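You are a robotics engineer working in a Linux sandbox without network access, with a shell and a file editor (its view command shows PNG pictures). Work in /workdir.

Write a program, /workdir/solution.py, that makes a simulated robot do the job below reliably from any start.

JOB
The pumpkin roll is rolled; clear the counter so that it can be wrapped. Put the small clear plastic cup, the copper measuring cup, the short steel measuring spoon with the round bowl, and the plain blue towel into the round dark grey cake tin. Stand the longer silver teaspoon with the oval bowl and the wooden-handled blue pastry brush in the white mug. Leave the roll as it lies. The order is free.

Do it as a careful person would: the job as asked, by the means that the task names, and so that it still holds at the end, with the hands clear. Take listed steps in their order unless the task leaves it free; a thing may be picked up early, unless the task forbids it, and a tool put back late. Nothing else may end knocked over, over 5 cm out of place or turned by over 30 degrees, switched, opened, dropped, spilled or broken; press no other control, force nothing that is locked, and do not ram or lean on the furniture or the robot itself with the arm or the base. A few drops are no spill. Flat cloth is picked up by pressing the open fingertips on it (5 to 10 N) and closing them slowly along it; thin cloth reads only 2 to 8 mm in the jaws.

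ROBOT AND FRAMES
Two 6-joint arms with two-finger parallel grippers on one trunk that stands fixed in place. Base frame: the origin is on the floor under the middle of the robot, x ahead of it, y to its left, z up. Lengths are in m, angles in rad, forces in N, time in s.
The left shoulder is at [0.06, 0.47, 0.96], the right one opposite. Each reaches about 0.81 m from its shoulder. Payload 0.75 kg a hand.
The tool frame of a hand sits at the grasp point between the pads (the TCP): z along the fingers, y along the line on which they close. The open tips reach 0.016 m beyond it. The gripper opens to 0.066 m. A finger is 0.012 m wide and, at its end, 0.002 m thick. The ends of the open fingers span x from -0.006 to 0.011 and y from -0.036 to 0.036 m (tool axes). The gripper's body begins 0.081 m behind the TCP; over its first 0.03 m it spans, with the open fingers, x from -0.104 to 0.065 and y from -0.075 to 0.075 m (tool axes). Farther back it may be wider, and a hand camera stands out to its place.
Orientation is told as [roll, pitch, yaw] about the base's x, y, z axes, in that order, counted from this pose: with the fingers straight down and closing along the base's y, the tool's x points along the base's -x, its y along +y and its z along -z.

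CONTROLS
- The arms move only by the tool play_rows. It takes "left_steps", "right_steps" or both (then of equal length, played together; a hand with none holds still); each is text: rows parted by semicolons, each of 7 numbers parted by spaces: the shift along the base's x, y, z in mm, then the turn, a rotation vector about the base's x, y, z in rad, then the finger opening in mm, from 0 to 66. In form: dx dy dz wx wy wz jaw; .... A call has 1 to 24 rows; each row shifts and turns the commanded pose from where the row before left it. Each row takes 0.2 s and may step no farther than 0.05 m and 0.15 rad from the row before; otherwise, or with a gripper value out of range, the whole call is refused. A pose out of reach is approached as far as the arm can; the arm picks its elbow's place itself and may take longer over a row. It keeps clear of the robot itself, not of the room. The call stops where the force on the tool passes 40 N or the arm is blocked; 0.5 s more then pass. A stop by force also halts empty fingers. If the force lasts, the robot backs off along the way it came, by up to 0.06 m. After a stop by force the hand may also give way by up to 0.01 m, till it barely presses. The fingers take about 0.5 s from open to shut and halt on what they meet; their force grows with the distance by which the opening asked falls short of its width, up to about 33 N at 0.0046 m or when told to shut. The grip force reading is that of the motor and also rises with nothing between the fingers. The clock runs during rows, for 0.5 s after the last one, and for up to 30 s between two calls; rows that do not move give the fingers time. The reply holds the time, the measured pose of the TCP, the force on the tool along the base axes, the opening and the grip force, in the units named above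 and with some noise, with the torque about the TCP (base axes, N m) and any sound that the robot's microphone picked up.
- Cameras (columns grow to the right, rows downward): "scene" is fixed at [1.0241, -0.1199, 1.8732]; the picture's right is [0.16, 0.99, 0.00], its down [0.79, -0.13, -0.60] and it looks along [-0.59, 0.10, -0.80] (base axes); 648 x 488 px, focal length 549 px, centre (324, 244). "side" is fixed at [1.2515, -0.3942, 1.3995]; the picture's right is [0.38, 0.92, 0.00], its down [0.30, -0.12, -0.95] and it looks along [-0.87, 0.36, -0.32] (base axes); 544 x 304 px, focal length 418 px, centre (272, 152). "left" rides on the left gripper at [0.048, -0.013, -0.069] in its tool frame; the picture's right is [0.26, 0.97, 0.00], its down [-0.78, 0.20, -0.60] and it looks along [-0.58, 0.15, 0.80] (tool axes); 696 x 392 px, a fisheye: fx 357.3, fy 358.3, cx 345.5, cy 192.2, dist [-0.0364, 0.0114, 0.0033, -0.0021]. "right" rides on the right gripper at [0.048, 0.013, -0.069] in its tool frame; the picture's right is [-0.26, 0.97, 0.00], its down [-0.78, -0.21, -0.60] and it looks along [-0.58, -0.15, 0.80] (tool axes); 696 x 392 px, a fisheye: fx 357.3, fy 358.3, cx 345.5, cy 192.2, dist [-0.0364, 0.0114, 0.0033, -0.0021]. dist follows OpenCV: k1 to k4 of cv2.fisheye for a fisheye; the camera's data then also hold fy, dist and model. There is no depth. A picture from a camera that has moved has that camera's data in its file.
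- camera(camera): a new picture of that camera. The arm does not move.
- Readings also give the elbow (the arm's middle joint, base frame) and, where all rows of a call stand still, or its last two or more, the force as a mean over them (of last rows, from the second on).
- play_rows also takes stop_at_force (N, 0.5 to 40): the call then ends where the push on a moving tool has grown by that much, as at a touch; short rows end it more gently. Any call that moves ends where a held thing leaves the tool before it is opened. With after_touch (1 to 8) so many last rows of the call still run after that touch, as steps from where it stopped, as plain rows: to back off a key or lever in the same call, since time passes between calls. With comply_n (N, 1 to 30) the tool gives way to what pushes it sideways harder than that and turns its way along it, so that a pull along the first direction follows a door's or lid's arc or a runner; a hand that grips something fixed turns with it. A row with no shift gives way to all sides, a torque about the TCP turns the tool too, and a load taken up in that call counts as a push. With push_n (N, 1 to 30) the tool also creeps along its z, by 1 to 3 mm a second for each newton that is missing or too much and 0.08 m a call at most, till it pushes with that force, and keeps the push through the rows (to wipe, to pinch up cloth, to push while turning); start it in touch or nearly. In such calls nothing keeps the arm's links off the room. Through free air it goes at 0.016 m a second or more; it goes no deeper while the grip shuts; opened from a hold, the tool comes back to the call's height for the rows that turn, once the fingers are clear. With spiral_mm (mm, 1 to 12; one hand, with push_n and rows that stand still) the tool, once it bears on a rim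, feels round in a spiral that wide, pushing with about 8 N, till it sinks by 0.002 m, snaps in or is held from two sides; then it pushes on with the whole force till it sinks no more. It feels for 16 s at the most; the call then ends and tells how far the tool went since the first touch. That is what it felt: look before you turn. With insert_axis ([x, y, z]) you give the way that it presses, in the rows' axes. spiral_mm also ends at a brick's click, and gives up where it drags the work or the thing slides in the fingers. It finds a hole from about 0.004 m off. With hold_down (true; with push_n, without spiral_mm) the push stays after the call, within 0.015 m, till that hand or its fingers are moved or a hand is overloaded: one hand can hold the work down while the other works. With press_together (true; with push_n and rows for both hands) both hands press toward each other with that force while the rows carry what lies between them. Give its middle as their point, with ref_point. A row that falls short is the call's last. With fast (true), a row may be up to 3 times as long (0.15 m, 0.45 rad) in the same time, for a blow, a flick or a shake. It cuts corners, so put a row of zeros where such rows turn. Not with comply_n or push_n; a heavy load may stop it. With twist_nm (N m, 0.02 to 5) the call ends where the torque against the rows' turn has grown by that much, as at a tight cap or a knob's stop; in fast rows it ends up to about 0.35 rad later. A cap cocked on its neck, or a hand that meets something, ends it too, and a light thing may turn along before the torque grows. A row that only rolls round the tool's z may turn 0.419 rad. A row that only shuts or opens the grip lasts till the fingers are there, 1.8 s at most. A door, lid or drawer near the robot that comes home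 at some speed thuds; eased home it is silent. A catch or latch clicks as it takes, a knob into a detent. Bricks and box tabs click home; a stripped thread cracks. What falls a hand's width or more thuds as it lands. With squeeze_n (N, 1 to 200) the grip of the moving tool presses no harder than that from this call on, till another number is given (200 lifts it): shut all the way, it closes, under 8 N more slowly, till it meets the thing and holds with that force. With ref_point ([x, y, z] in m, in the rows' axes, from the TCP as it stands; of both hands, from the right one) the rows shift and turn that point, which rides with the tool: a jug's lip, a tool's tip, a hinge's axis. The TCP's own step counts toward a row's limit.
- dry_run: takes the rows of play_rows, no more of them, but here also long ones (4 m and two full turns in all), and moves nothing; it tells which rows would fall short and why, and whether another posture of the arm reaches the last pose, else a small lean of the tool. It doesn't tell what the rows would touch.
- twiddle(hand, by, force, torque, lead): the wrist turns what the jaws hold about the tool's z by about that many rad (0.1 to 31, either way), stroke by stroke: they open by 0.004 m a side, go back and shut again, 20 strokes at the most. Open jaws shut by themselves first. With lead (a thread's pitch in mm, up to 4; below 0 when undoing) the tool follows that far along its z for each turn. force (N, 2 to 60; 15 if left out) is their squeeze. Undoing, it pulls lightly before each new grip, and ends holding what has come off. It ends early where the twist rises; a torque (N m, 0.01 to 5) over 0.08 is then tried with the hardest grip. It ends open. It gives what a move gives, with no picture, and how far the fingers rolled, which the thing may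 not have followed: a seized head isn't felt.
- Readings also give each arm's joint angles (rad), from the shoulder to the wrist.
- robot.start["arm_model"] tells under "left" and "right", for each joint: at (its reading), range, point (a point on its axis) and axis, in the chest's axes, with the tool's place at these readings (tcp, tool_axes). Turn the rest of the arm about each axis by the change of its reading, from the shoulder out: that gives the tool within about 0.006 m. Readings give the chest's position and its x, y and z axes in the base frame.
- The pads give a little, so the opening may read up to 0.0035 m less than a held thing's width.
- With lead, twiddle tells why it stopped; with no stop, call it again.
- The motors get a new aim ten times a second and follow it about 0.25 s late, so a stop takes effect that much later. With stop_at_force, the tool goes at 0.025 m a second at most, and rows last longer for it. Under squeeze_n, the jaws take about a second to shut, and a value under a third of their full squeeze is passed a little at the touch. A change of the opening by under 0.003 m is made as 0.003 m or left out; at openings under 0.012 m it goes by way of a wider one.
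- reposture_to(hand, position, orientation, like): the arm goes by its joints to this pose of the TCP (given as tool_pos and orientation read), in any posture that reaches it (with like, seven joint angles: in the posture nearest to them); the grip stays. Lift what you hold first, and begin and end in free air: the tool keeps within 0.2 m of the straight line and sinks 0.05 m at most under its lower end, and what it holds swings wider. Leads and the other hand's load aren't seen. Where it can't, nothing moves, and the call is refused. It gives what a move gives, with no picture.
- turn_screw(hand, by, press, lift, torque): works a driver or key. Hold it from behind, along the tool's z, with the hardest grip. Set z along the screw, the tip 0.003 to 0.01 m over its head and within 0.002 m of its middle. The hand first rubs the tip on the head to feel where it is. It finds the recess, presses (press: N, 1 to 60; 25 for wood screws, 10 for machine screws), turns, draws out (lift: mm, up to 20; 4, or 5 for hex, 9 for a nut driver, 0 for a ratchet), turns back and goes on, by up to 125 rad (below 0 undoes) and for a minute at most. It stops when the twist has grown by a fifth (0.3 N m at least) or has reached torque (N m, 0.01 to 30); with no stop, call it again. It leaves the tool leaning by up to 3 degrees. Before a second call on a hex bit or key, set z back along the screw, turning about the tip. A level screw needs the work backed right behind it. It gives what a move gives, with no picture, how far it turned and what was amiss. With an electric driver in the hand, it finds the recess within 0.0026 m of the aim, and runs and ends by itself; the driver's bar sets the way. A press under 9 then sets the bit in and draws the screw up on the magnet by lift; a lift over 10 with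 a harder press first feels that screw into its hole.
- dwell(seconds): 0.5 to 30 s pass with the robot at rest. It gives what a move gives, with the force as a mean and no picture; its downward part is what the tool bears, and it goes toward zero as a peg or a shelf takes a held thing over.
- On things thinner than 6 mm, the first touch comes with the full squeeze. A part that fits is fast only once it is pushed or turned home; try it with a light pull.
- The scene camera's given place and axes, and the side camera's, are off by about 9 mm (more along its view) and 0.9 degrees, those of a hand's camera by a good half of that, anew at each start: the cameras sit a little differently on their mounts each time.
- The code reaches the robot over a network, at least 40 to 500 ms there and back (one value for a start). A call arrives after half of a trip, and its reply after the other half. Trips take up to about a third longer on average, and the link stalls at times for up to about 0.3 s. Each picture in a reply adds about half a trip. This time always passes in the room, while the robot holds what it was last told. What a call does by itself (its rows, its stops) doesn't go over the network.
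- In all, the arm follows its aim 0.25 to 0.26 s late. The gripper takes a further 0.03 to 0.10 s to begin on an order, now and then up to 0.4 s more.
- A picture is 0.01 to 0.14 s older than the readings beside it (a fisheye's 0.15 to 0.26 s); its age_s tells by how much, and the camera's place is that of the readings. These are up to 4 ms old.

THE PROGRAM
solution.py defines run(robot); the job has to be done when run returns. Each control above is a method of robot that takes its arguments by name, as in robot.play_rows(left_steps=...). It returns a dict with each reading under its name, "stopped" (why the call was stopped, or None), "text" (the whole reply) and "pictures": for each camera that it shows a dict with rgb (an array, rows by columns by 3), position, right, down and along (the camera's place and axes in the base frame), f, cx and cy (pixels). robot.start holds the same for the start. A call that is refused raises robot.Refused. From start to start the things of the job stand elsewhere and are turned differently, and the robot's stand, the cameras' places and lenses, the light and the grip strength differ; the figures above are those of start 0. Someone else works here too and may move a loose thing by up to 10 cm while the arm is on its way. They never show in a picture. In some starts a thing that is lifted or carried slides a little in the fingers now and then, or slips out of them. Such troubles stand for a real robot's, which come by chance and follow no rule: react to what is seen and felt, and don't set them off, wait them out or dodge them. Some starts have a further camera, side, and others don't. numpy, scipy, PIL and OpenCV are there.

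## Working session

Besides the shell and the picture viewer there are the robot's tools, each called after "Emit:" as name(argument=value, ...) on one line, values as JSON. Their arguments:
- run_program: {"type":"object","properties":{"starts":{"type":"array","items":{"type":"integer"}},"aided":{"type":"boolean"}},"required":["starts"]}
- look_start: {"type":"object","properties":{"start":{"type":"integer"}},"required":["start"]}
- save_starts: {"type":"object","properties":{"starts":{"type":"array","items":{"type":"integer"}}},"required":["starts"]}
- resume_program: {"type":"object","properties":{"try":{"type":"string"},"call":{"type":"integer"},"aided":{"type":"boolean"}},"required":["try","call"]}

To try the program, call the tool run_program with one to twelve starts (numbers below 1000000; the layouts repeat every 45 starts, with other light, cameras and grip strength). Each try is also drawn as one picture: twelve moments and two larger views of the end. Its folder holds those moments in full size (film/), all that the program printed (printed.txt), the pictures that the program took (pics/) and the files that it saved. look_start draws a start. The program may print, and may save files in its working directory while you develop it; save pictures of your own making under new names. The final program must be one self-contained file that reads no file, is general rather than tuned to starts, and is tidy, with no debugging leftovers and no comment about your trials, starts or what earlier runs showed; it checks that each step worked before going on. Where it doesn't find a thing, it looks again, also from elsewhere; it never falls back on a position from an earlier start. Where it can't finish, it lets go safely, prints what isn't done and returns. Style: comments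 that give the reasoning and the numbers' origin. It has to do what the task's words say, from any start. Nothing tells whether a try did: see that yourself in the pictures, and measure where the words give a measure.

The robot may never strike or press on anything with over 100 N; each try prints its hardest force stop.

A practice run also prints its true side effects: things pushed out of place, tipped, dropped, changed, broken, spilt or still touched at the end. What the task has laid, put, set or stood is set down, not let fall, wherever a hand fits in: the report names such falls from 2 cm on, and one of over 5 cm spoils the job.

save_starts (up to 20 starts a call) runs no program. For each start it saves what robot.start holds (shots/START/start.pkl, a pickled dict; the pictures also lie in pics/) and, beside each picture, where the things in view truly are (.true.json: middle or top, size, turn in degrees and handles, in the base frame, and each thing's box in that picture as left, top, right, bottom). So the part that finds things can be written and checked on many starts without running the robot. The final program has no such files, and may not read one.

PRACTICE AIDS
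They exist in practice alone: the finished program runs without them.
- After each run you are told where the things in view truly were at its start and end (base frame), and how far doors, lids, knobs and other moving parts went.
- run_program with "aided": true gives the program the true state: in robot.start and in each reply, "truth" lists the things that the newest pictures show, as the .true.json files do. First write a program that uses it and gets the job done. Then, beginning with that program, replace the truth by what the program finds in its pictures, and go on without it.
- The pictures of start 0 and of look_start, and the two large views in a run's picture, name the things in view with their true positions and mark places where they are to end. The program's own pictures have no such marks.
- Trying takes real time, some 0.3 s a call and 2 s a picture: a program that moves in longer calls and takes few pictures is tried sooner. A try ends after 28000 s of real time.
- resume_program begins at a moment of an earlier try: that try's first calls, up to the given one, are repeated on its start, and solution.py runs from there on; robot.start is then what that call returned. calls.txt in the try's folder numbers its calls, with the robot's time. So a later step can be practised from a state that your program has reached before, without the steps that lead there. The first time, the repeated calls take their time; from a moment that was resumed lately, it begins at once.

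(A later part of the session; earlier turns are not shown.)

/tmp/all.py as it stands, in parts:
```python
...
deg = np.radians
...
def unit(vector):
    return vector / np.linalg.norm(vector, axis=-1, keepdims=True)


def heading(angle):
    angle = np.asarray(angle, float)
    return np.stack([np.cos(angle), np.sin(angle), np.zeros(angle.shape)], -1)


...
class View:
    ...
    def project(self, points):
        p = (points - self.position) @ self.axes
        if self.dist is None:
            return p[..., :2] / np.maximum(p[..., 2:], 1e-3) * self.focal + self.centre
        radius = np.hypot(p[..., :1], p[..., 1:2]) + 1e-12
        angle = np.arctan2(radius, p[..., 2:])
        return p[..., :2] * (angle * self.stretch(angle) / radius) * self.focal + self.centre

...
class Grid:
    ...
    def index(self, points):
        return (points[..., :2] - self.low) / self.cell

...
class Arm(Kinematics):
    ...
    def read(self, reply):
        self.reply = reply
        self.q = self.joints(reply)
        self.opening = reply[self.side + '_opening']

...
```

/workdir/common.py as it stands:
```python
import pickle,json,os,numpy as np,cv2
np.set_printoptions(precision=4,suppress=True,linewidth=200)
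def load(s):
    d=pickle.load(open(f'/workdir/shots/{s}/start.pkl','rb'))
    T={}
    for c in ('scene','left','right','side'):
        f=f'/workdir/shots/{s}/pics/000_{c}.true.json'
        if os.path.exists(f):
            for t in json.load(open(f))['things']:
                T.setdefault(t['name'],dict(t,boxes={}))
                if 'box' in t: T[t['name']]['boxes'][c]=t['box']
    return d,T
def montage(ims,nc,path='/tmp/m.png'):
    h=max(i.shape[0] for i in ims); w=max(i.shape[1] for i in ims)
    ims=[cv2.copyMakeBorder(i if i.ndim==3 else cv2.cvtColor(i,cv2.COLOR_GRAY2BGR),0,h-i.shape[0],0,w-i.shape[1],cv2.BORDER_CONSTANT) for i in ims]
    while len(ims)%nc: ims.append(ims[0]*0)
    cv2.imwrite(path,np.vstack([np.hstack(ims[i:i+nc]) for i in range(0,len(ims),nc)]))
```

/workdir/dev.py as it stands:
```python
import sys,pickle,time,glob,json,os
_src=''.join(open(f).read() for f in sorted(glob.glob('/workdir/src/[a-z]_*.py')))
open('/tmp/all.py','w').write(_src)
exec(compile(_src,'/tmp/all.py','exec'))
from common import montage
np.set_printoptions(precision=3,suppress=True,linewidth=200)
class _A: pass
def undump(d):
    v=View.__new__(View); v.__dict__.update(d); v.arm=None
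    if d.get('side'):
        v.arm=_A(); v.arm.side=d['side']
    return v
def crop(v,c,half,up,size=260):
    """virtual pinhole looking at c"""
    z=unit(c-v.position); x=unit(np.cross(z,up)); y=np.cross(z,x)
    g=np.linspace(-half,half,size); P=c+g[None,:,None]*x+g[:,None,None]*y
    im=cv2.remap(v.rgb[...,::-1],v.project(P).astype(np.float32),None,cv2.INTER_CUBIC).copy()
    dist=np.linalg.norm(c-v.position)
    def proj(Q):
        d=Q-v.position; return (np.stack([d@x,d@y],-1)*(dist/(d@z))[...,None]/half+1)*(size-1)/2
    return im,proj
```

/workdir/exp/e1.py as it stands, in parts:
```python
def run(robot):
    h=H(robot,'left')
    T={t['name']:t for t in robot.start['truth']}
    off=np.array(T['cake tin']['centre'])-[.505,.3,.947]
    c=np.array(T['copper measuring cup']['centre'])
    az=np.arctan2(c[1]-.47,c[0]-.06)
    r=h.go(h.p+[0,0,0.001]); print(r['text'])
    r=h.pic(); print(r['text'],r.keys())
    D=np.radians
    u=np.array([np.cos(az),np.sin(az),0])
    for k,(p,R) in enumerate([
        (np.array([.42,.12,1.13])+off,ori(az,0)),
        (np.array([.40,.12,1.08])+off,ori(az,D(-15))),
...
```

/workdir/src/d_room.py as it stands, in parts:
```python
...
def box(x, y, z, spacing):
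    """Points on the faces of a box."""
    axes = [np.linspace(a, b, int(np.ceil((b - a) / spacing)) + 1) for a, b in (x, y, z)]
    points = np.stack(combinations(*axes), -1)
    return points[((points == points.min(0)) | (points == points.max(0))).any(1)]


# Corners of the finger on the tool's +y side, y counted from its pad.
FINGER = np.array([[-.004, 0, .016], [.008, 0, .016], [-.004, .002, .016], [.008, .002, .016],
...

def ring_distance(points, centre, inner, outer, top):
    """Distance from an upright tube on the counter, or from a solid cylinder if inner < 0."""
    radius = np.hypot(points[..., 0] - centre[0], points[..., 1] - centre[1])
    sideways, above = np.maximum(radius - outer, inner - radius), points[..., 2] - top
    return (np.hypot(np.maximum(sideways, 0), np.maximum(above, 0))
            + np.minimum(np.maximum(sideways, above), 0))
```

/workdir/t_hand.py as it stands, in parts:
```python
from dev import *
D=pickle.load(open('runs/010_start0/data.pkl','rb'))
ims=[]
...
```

View /tmp/m.png

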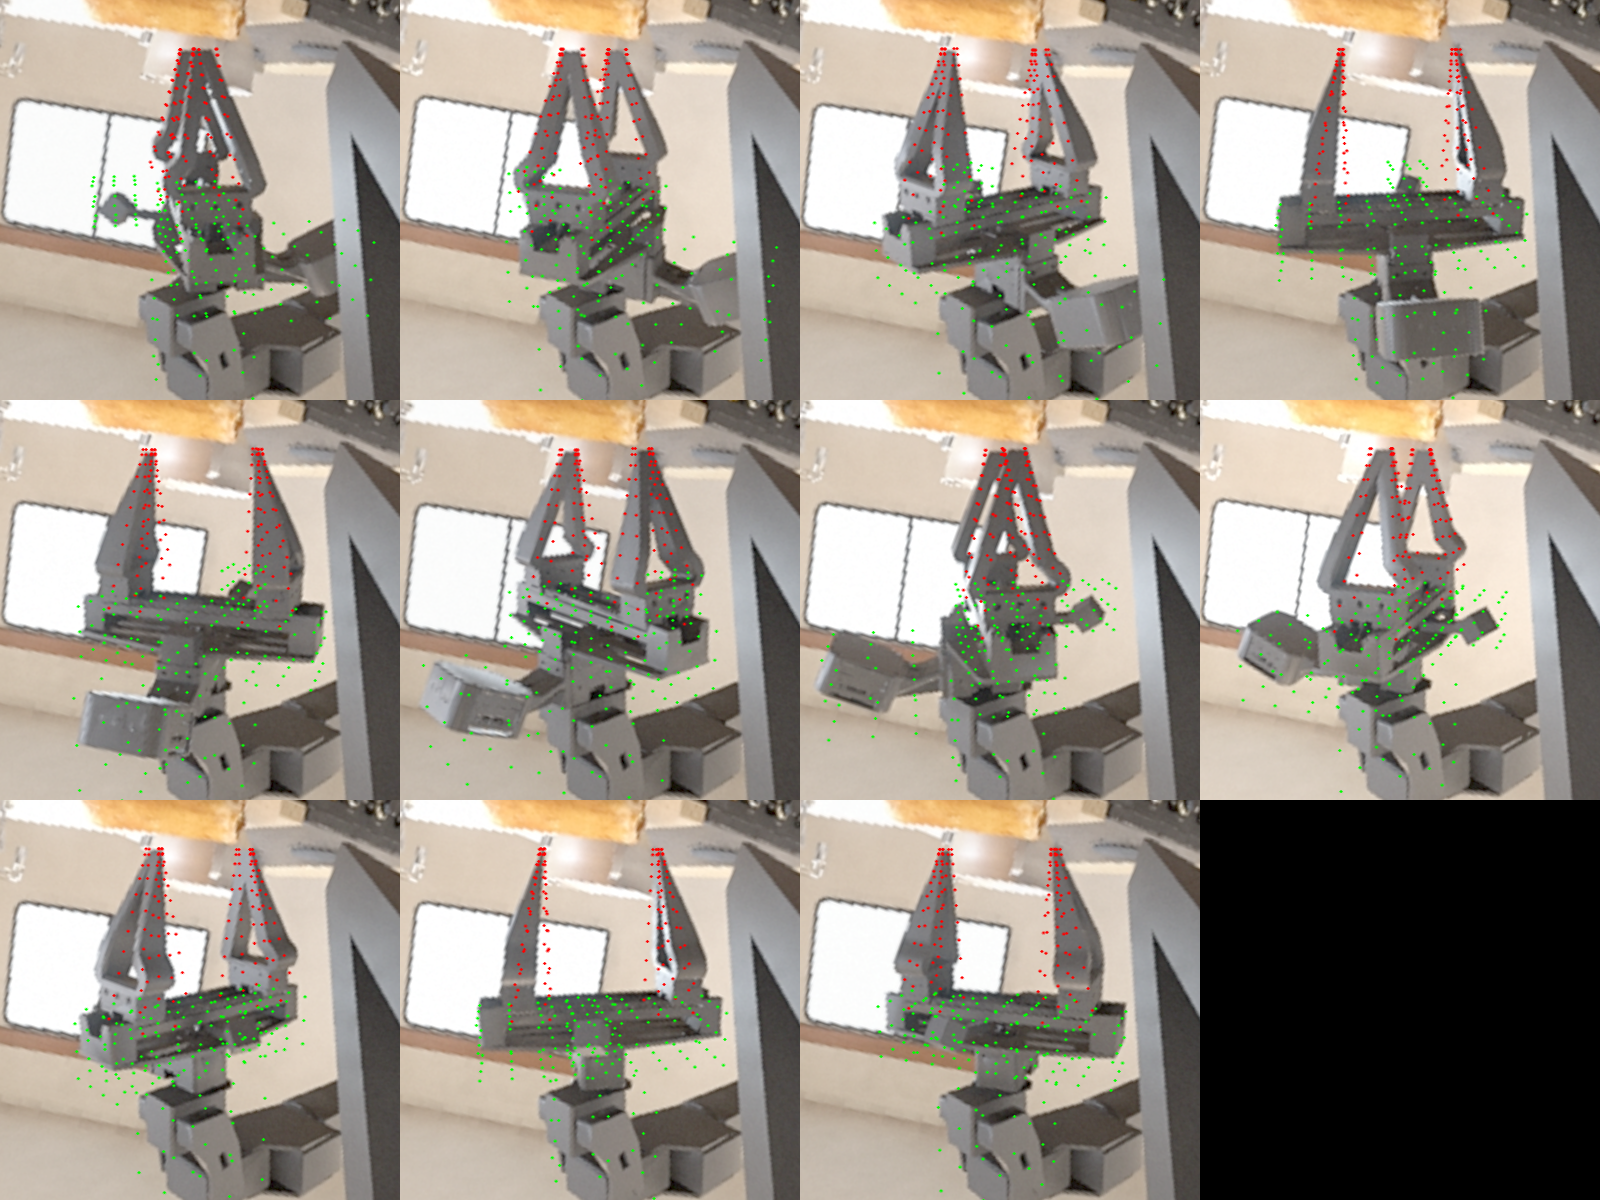

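View /workdir/runs/010_start0/film.png

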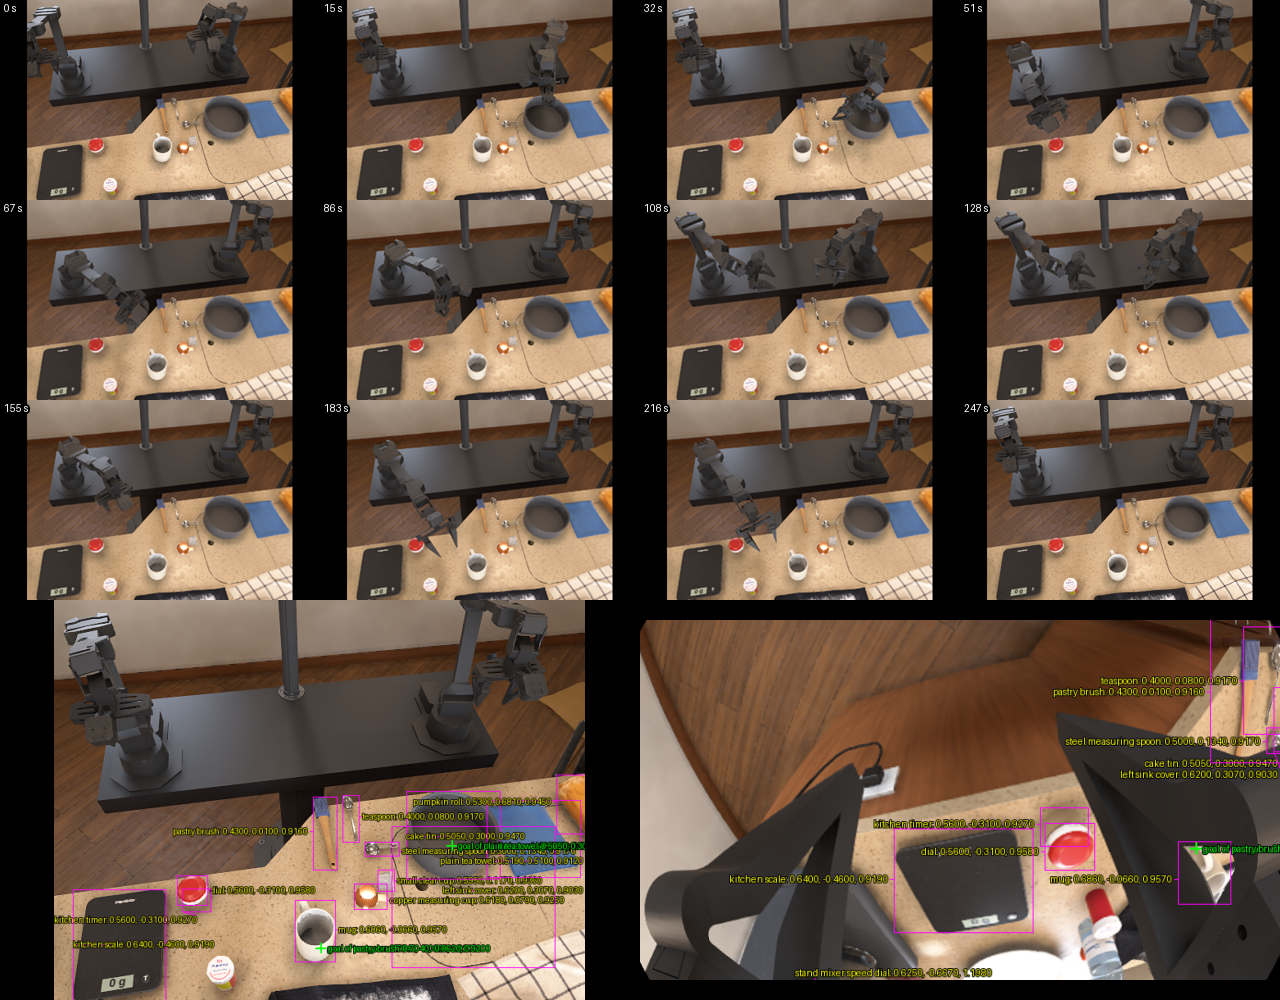

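```bash
cd /workdir && cat > t_hand2.py <<'E'
from dev import *
D=pickle.load(open('runs/010_start0/data.pkl','rb'))
x=np.arange(-.115,.075,.001); y=np.arange(-.085,.085,.001); z=np.arange(-.21,.025,.001)
P=np.stack(np.meshgrid(x,y,z,indexing='ij'),-1).reshape(-1,3).astype(np.float32)
for d in D['hand']:
    v=undump(d); p,A=d['other']; rgb=v.rgb.astype(float)
    m=((rgb.mean(-1)<125)&(rgb[...,0]-rgb[...,2]<28)).astype(np.uint8)
    m=cv2.morphologyEx(m,cv2.MORPH_CLOSE,np.ones((9,9)))
    u=np.round(v.project(p+P@A.T)).astype(int); ins=(u>=0).all(1)&(u[:,0]<696)&(u[:,1]<392)
    keep=np.ones(len(P),bool); keep[ins]=m[u[ins,1],u[ins,0]]>0
    P=P[keep]
ims=[]
for a,b,sel in ((0,2,P),(1,2,P),(0,2,P[np.abs(P[:,1])>.03])):
    im=np.full((4*240,4*200,3),255,np.uint8)
    for q in np.unique(np.round(sel[:,[a,b]]*1000).astype(int),axis=0): im[(25-q[1])*4-2:(25-q[1])*4+2,(q[0]+115)*4-2:(q[0]+115)*4+2]=150
    for t in range(-110,90,10): cv2.line(im,((t+115)*4,0),((t+115)*4,959),(255,0,0) if t%50==0 else (255,200,200),1); cv2.putText(im,str(t),((t+115)*4-12,12),0,.35,(0,0,0))
    for t in range(-210,30,10): cv2.line(im,(0,(25-t)*4),(799,(25-t)*4),(255,0,0) if t%50==0 else (255,200,200),1); cv2.putText(im,str(t),(0,(25-t)*4),0,.35,(0,0,0))
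    ims.append(im)
montage(ims[:2],2)
E
python t_hand2.py
```

```text
(no output)
```

View /tmp/m.png

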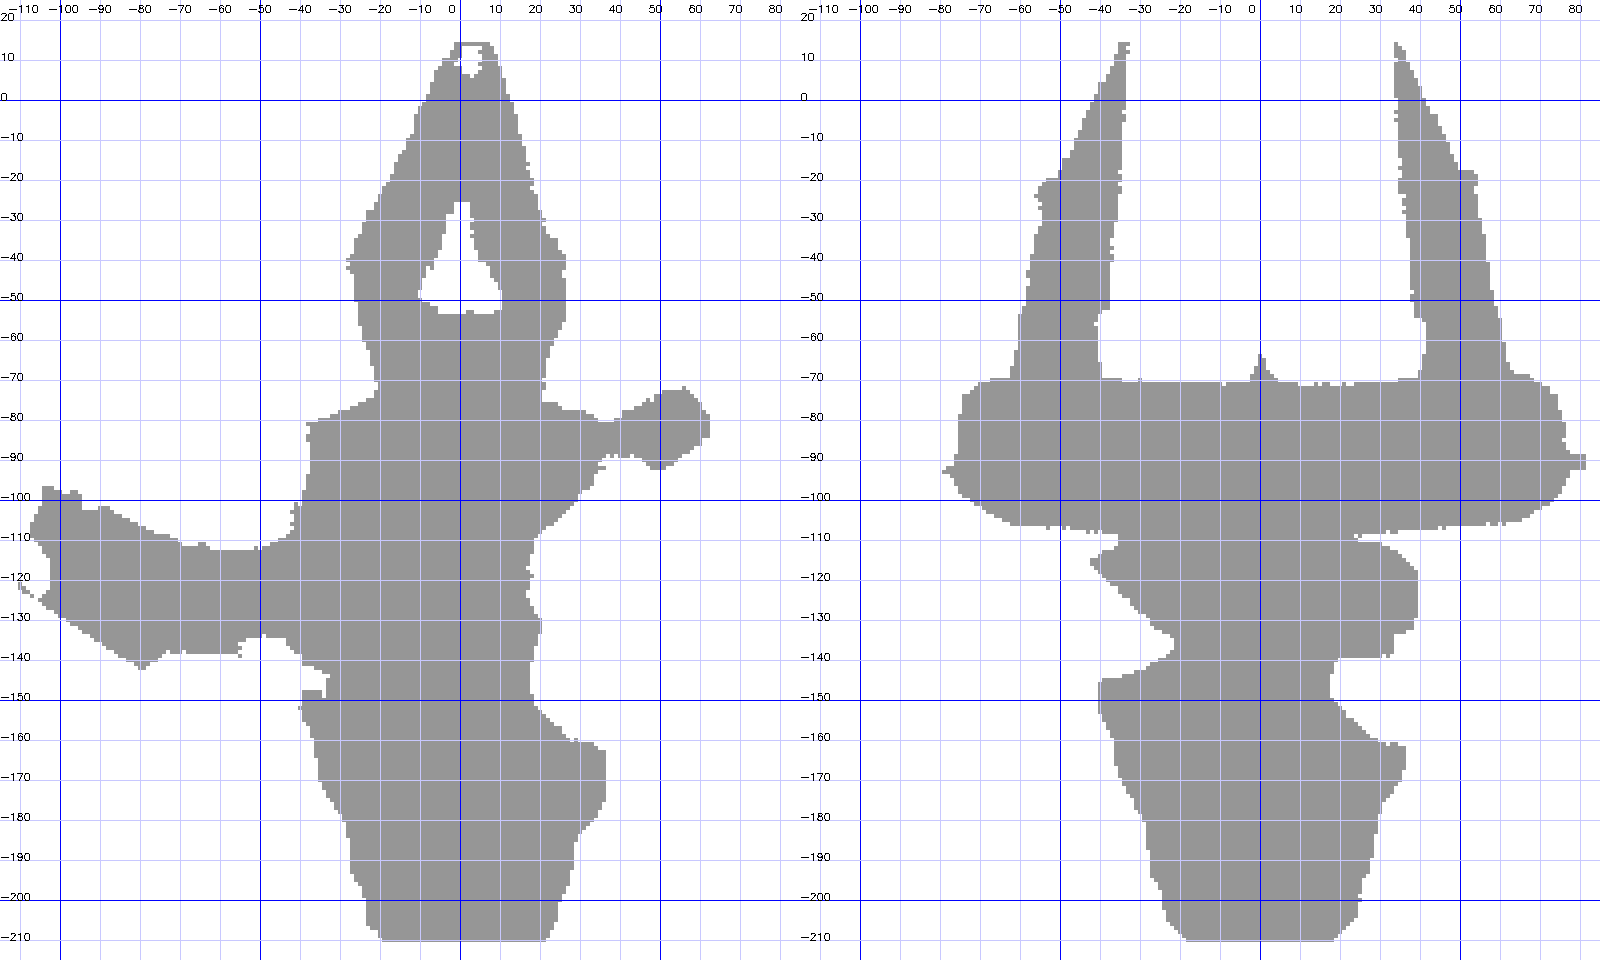

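```bash
cd /workdir && python - <<'E'
s=open('src/d_room.py').read()
a=s.index("# Corners of the finger"); b=s.index("def ring_distance")
s=s[:a]+'''# Sections through a finger, measured in pictures of the hand: z, the two edges in x, and the
# inner and outer face in y from the pad.
FINGER = np.array([[.016, -.003, .008, 0, .002], [-.02, -.018, .018, .002, .017],
                   [-.043, -.027, .027, .004, .025], [-.072, -.021, .021, .007, .029]])


def finger_points(opening, heights=(.016, .01, .003, -.005, -.013, -.022, -.032, -.043, -.057)):
    """Points along the edges of both fingers, in tool axes; the finger on +y comes first."""
    one = []
    for z in heights:
        x0, x1, y0, y1 = (np.interp(-z, -FINGER[:, 0], column) for column in FINGER.T[1:])
        one += [(x, y + opening / 2, z) for x in (x0, (x0 + x1) / 2, x1) for y in (y0, y1)]
    return np.vstack([one, np.array(one) * (1, -1, 1)])


def palm_points(side):
    """The finger rail, the camera, the housing opposite it and the motor, in tool axes."""
    y = -.014 if side == 'left' else .014
    camera = [(x, y + dy, z) for x, z in ((.04, -.08), (.055, -.072), (.063, -.081), (.052, -.092))
              for dy in (-.008, .008)]
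    return np.vstack([box((-.022, .022), (-.076, .076), (-.107, -.072), .022), camera,
                      box((-.107, -.055), (-.024, .024), (-.14, -.1), .027),
                      box((-.03, .03), (-.03, .03), (-.2, -.14), .03)])


'''+s[b:]
open('src/d_room.py','w').write(s)
E
cat > t_hand3.py <<'E'
from dev import *
D=pickle.load(open('runs/009_start0/data.pkl','rb'))
ims=[]
for d in [D['own'][i] for i in (0,2,3,5,7,8)]:
    v=undump(d); p,A=d['tool']; im=(255*(v.rgb[...,::-1]/255.)**0.7).astype(np.uint8).copy()
    F=finger_points(d['opening'],np.linspace(.016,-.072,23))
    m=np.zeros(im.shape[:2],np.uint8)
    for f in F.reshape(2,23,6,3):
        u=v.project(p+f@A.T)
        for a,b in zip(u,u[1:]): cv2.fillConvexPoly(m,cv2.convexHull(np.round(np.vstack([a,b])).astype(np.int32)),1)
    cv2.drawContours(im,cv2.findContours(m,cv2.RETR_LIST,cv2.CHAIN_APPROX_NONE)[0],-1,(0,0,255),1)
    ims.append(cv2.resize(im,None,fx=.75,fy=.75,interpolation=cv2.INTER_AREA))
montage(ims,3)
T=D['truth']; ims=[]
for name,half in (('small clear cup',.06),('steel measuring spoon',.06),('teaspoon',.085),('pastry brush',.115),('mug',.08)):
    c=np.array(T[name]['centre']) if name!='small clear cup' else np.array([.606,.095,.928])
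    for d in D['close']:
        if d['name']==name: ims.append(crop(undump(d),c,half,np.array([0.01,0,1.]),330)[0])
montage(ims,4,'/tmp/m2.png')
E
python t_hand3.py
```

```text
(no output)
```

View /tmp/m.png

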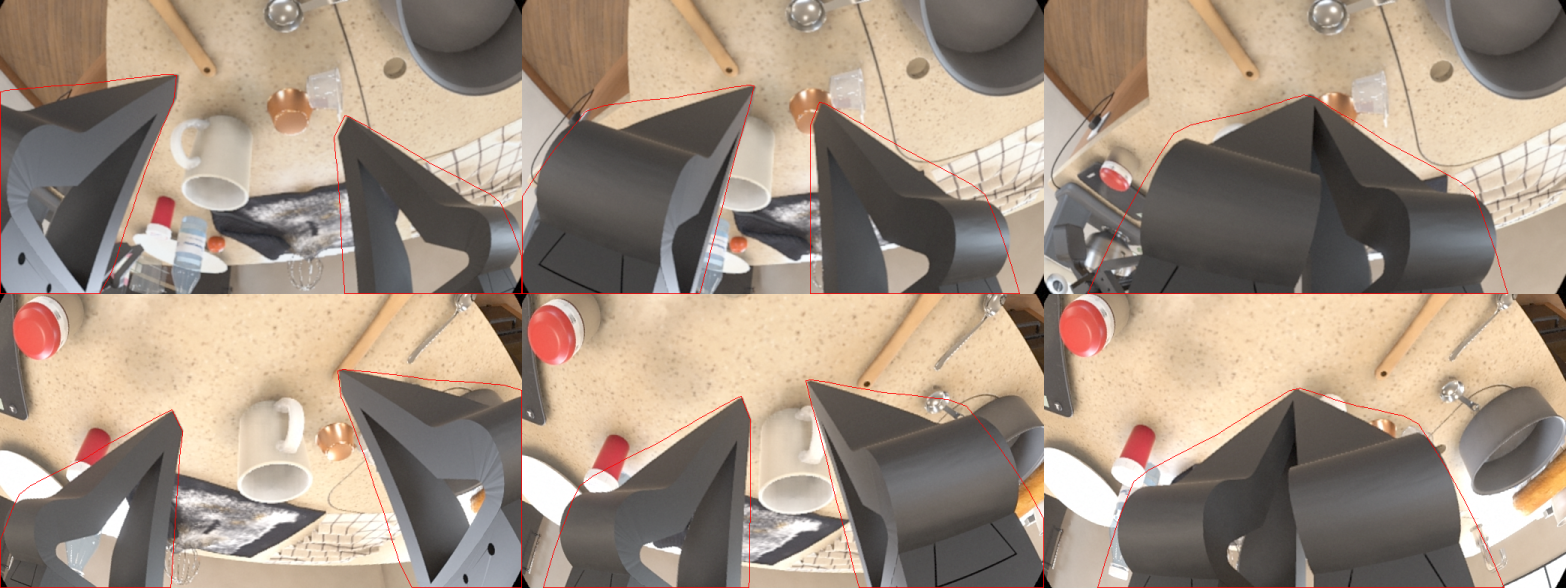

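View /tmp/m2.png

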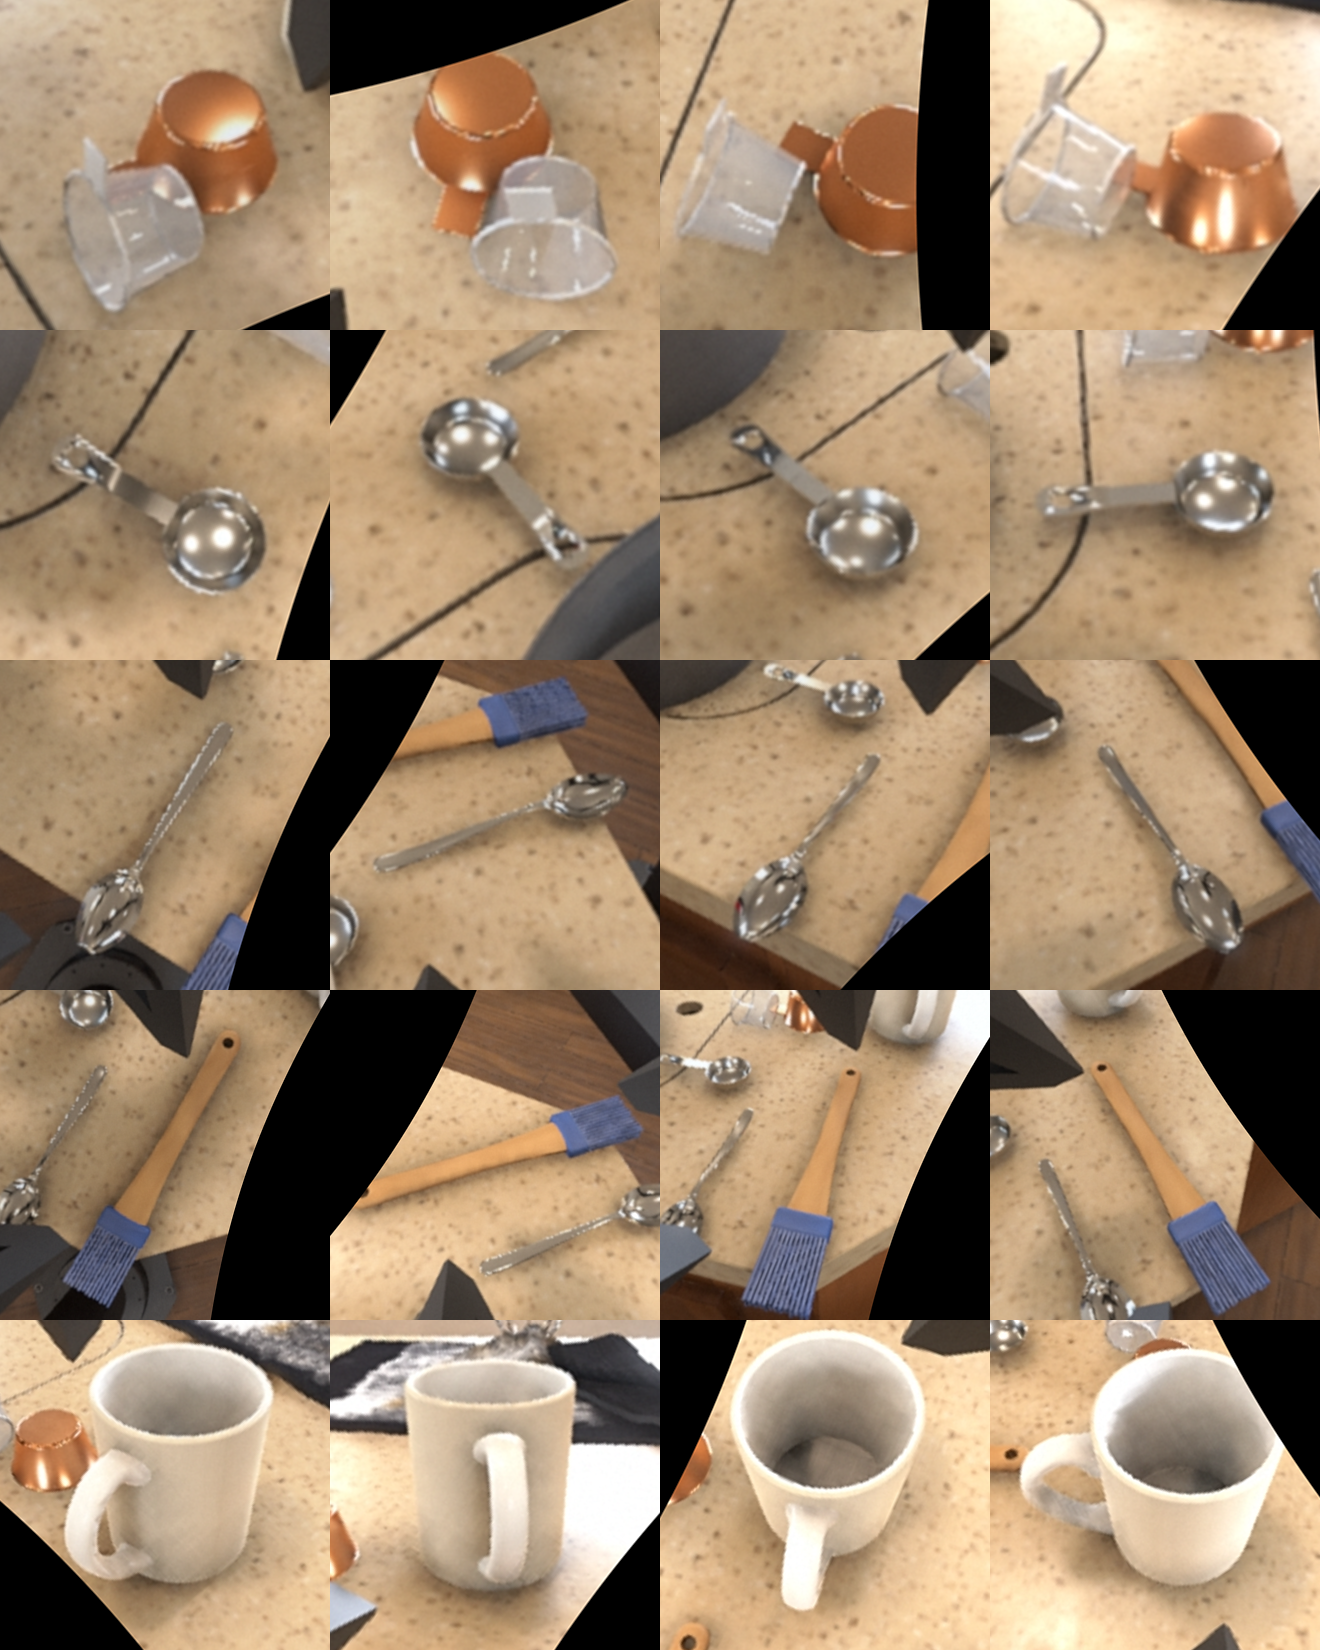

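```bash
cd /workdir && cat > t_shape.py <<'E'
from dev import *
D=pickle.load(open('runs/009_start0/data.pkl','rb')); T=D['truth']
V=[undump(d) for d in D['close']+D['survey']]
def top(v,c,yaw,z,hx,hy,k):
    x=np.arange(-hx,hx,1/k)/1000; y=np.arange(-hy,hy,1/k)/1000
    P=np.array([c[0],c[1],z])+x[None,:,None]*heading(yaw)+y[::-1,None,None]*heading(yaw+np.pi/2)
    im=cv2.remap(v.rgb[...,::-1],v.project(P).astype(np.float32),None,cv2.INTER_CUBIC).copy(); o=im.copy()
    for t in range(-hx,hx,10): cv2.line(o,((t+hx)*k,0),((t+hx)*k,2000),(255,0,0),1); cv2.putText(im,str(t),((t+hx)*k-8,10),0,.35,(0,0,0)); cv2.putText(o,str(t),((t+hx)*k-8,10),0,.35,(0,0,0))
    for t in range(-hy,hy,10): cv2.line(o,(0,(t+hy)*k),(2000,(t+hy)*k),(255,0,0),1)
    return cv2.addWeighted(im,.75,o,.25,0)
def best(c,n):
    s=[]
    for v in V:
        u=v.project(c); r=unit(c-v.position)
        s.append(np.arccos(-r[2])+(0 if 120<u[0]<580 and 25<u[1]<110 else 9))
    return [V[i] for i in np.argsort(s)[:n]]
rows=[]
for name,hx,hy,k,z in (('pastry brush',110,30,7,.917),('teaspoon',80,20,9,.917),('steel measuring spoon',50,30,7,.922),('copper measuring cup',50,40,5,.91),('small clear cup',50,40,5,.931)):
    c=np.array(T[name]['centre']); yaw=deg(T[name]['yaw']) if name!='small clear cup' else np.pi/2
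    n={'pastry brush':1,'teaspoon':1,'steel measuring spoon':2}.get(name,3)
    rows.append(np.hstack([top(v,c,yaw,z,hx,hy,k) for v in best(c,n)]))
w=max(r.shape[1] for r in rows)
cv2.imwrite('/tmp/m.png',np.vstack([cv2.copyMakeBorder(r,0,0,0,w-r.shape[1],0) for r in rows]))
E
python t_shape.py
```

```text
(no output)
```

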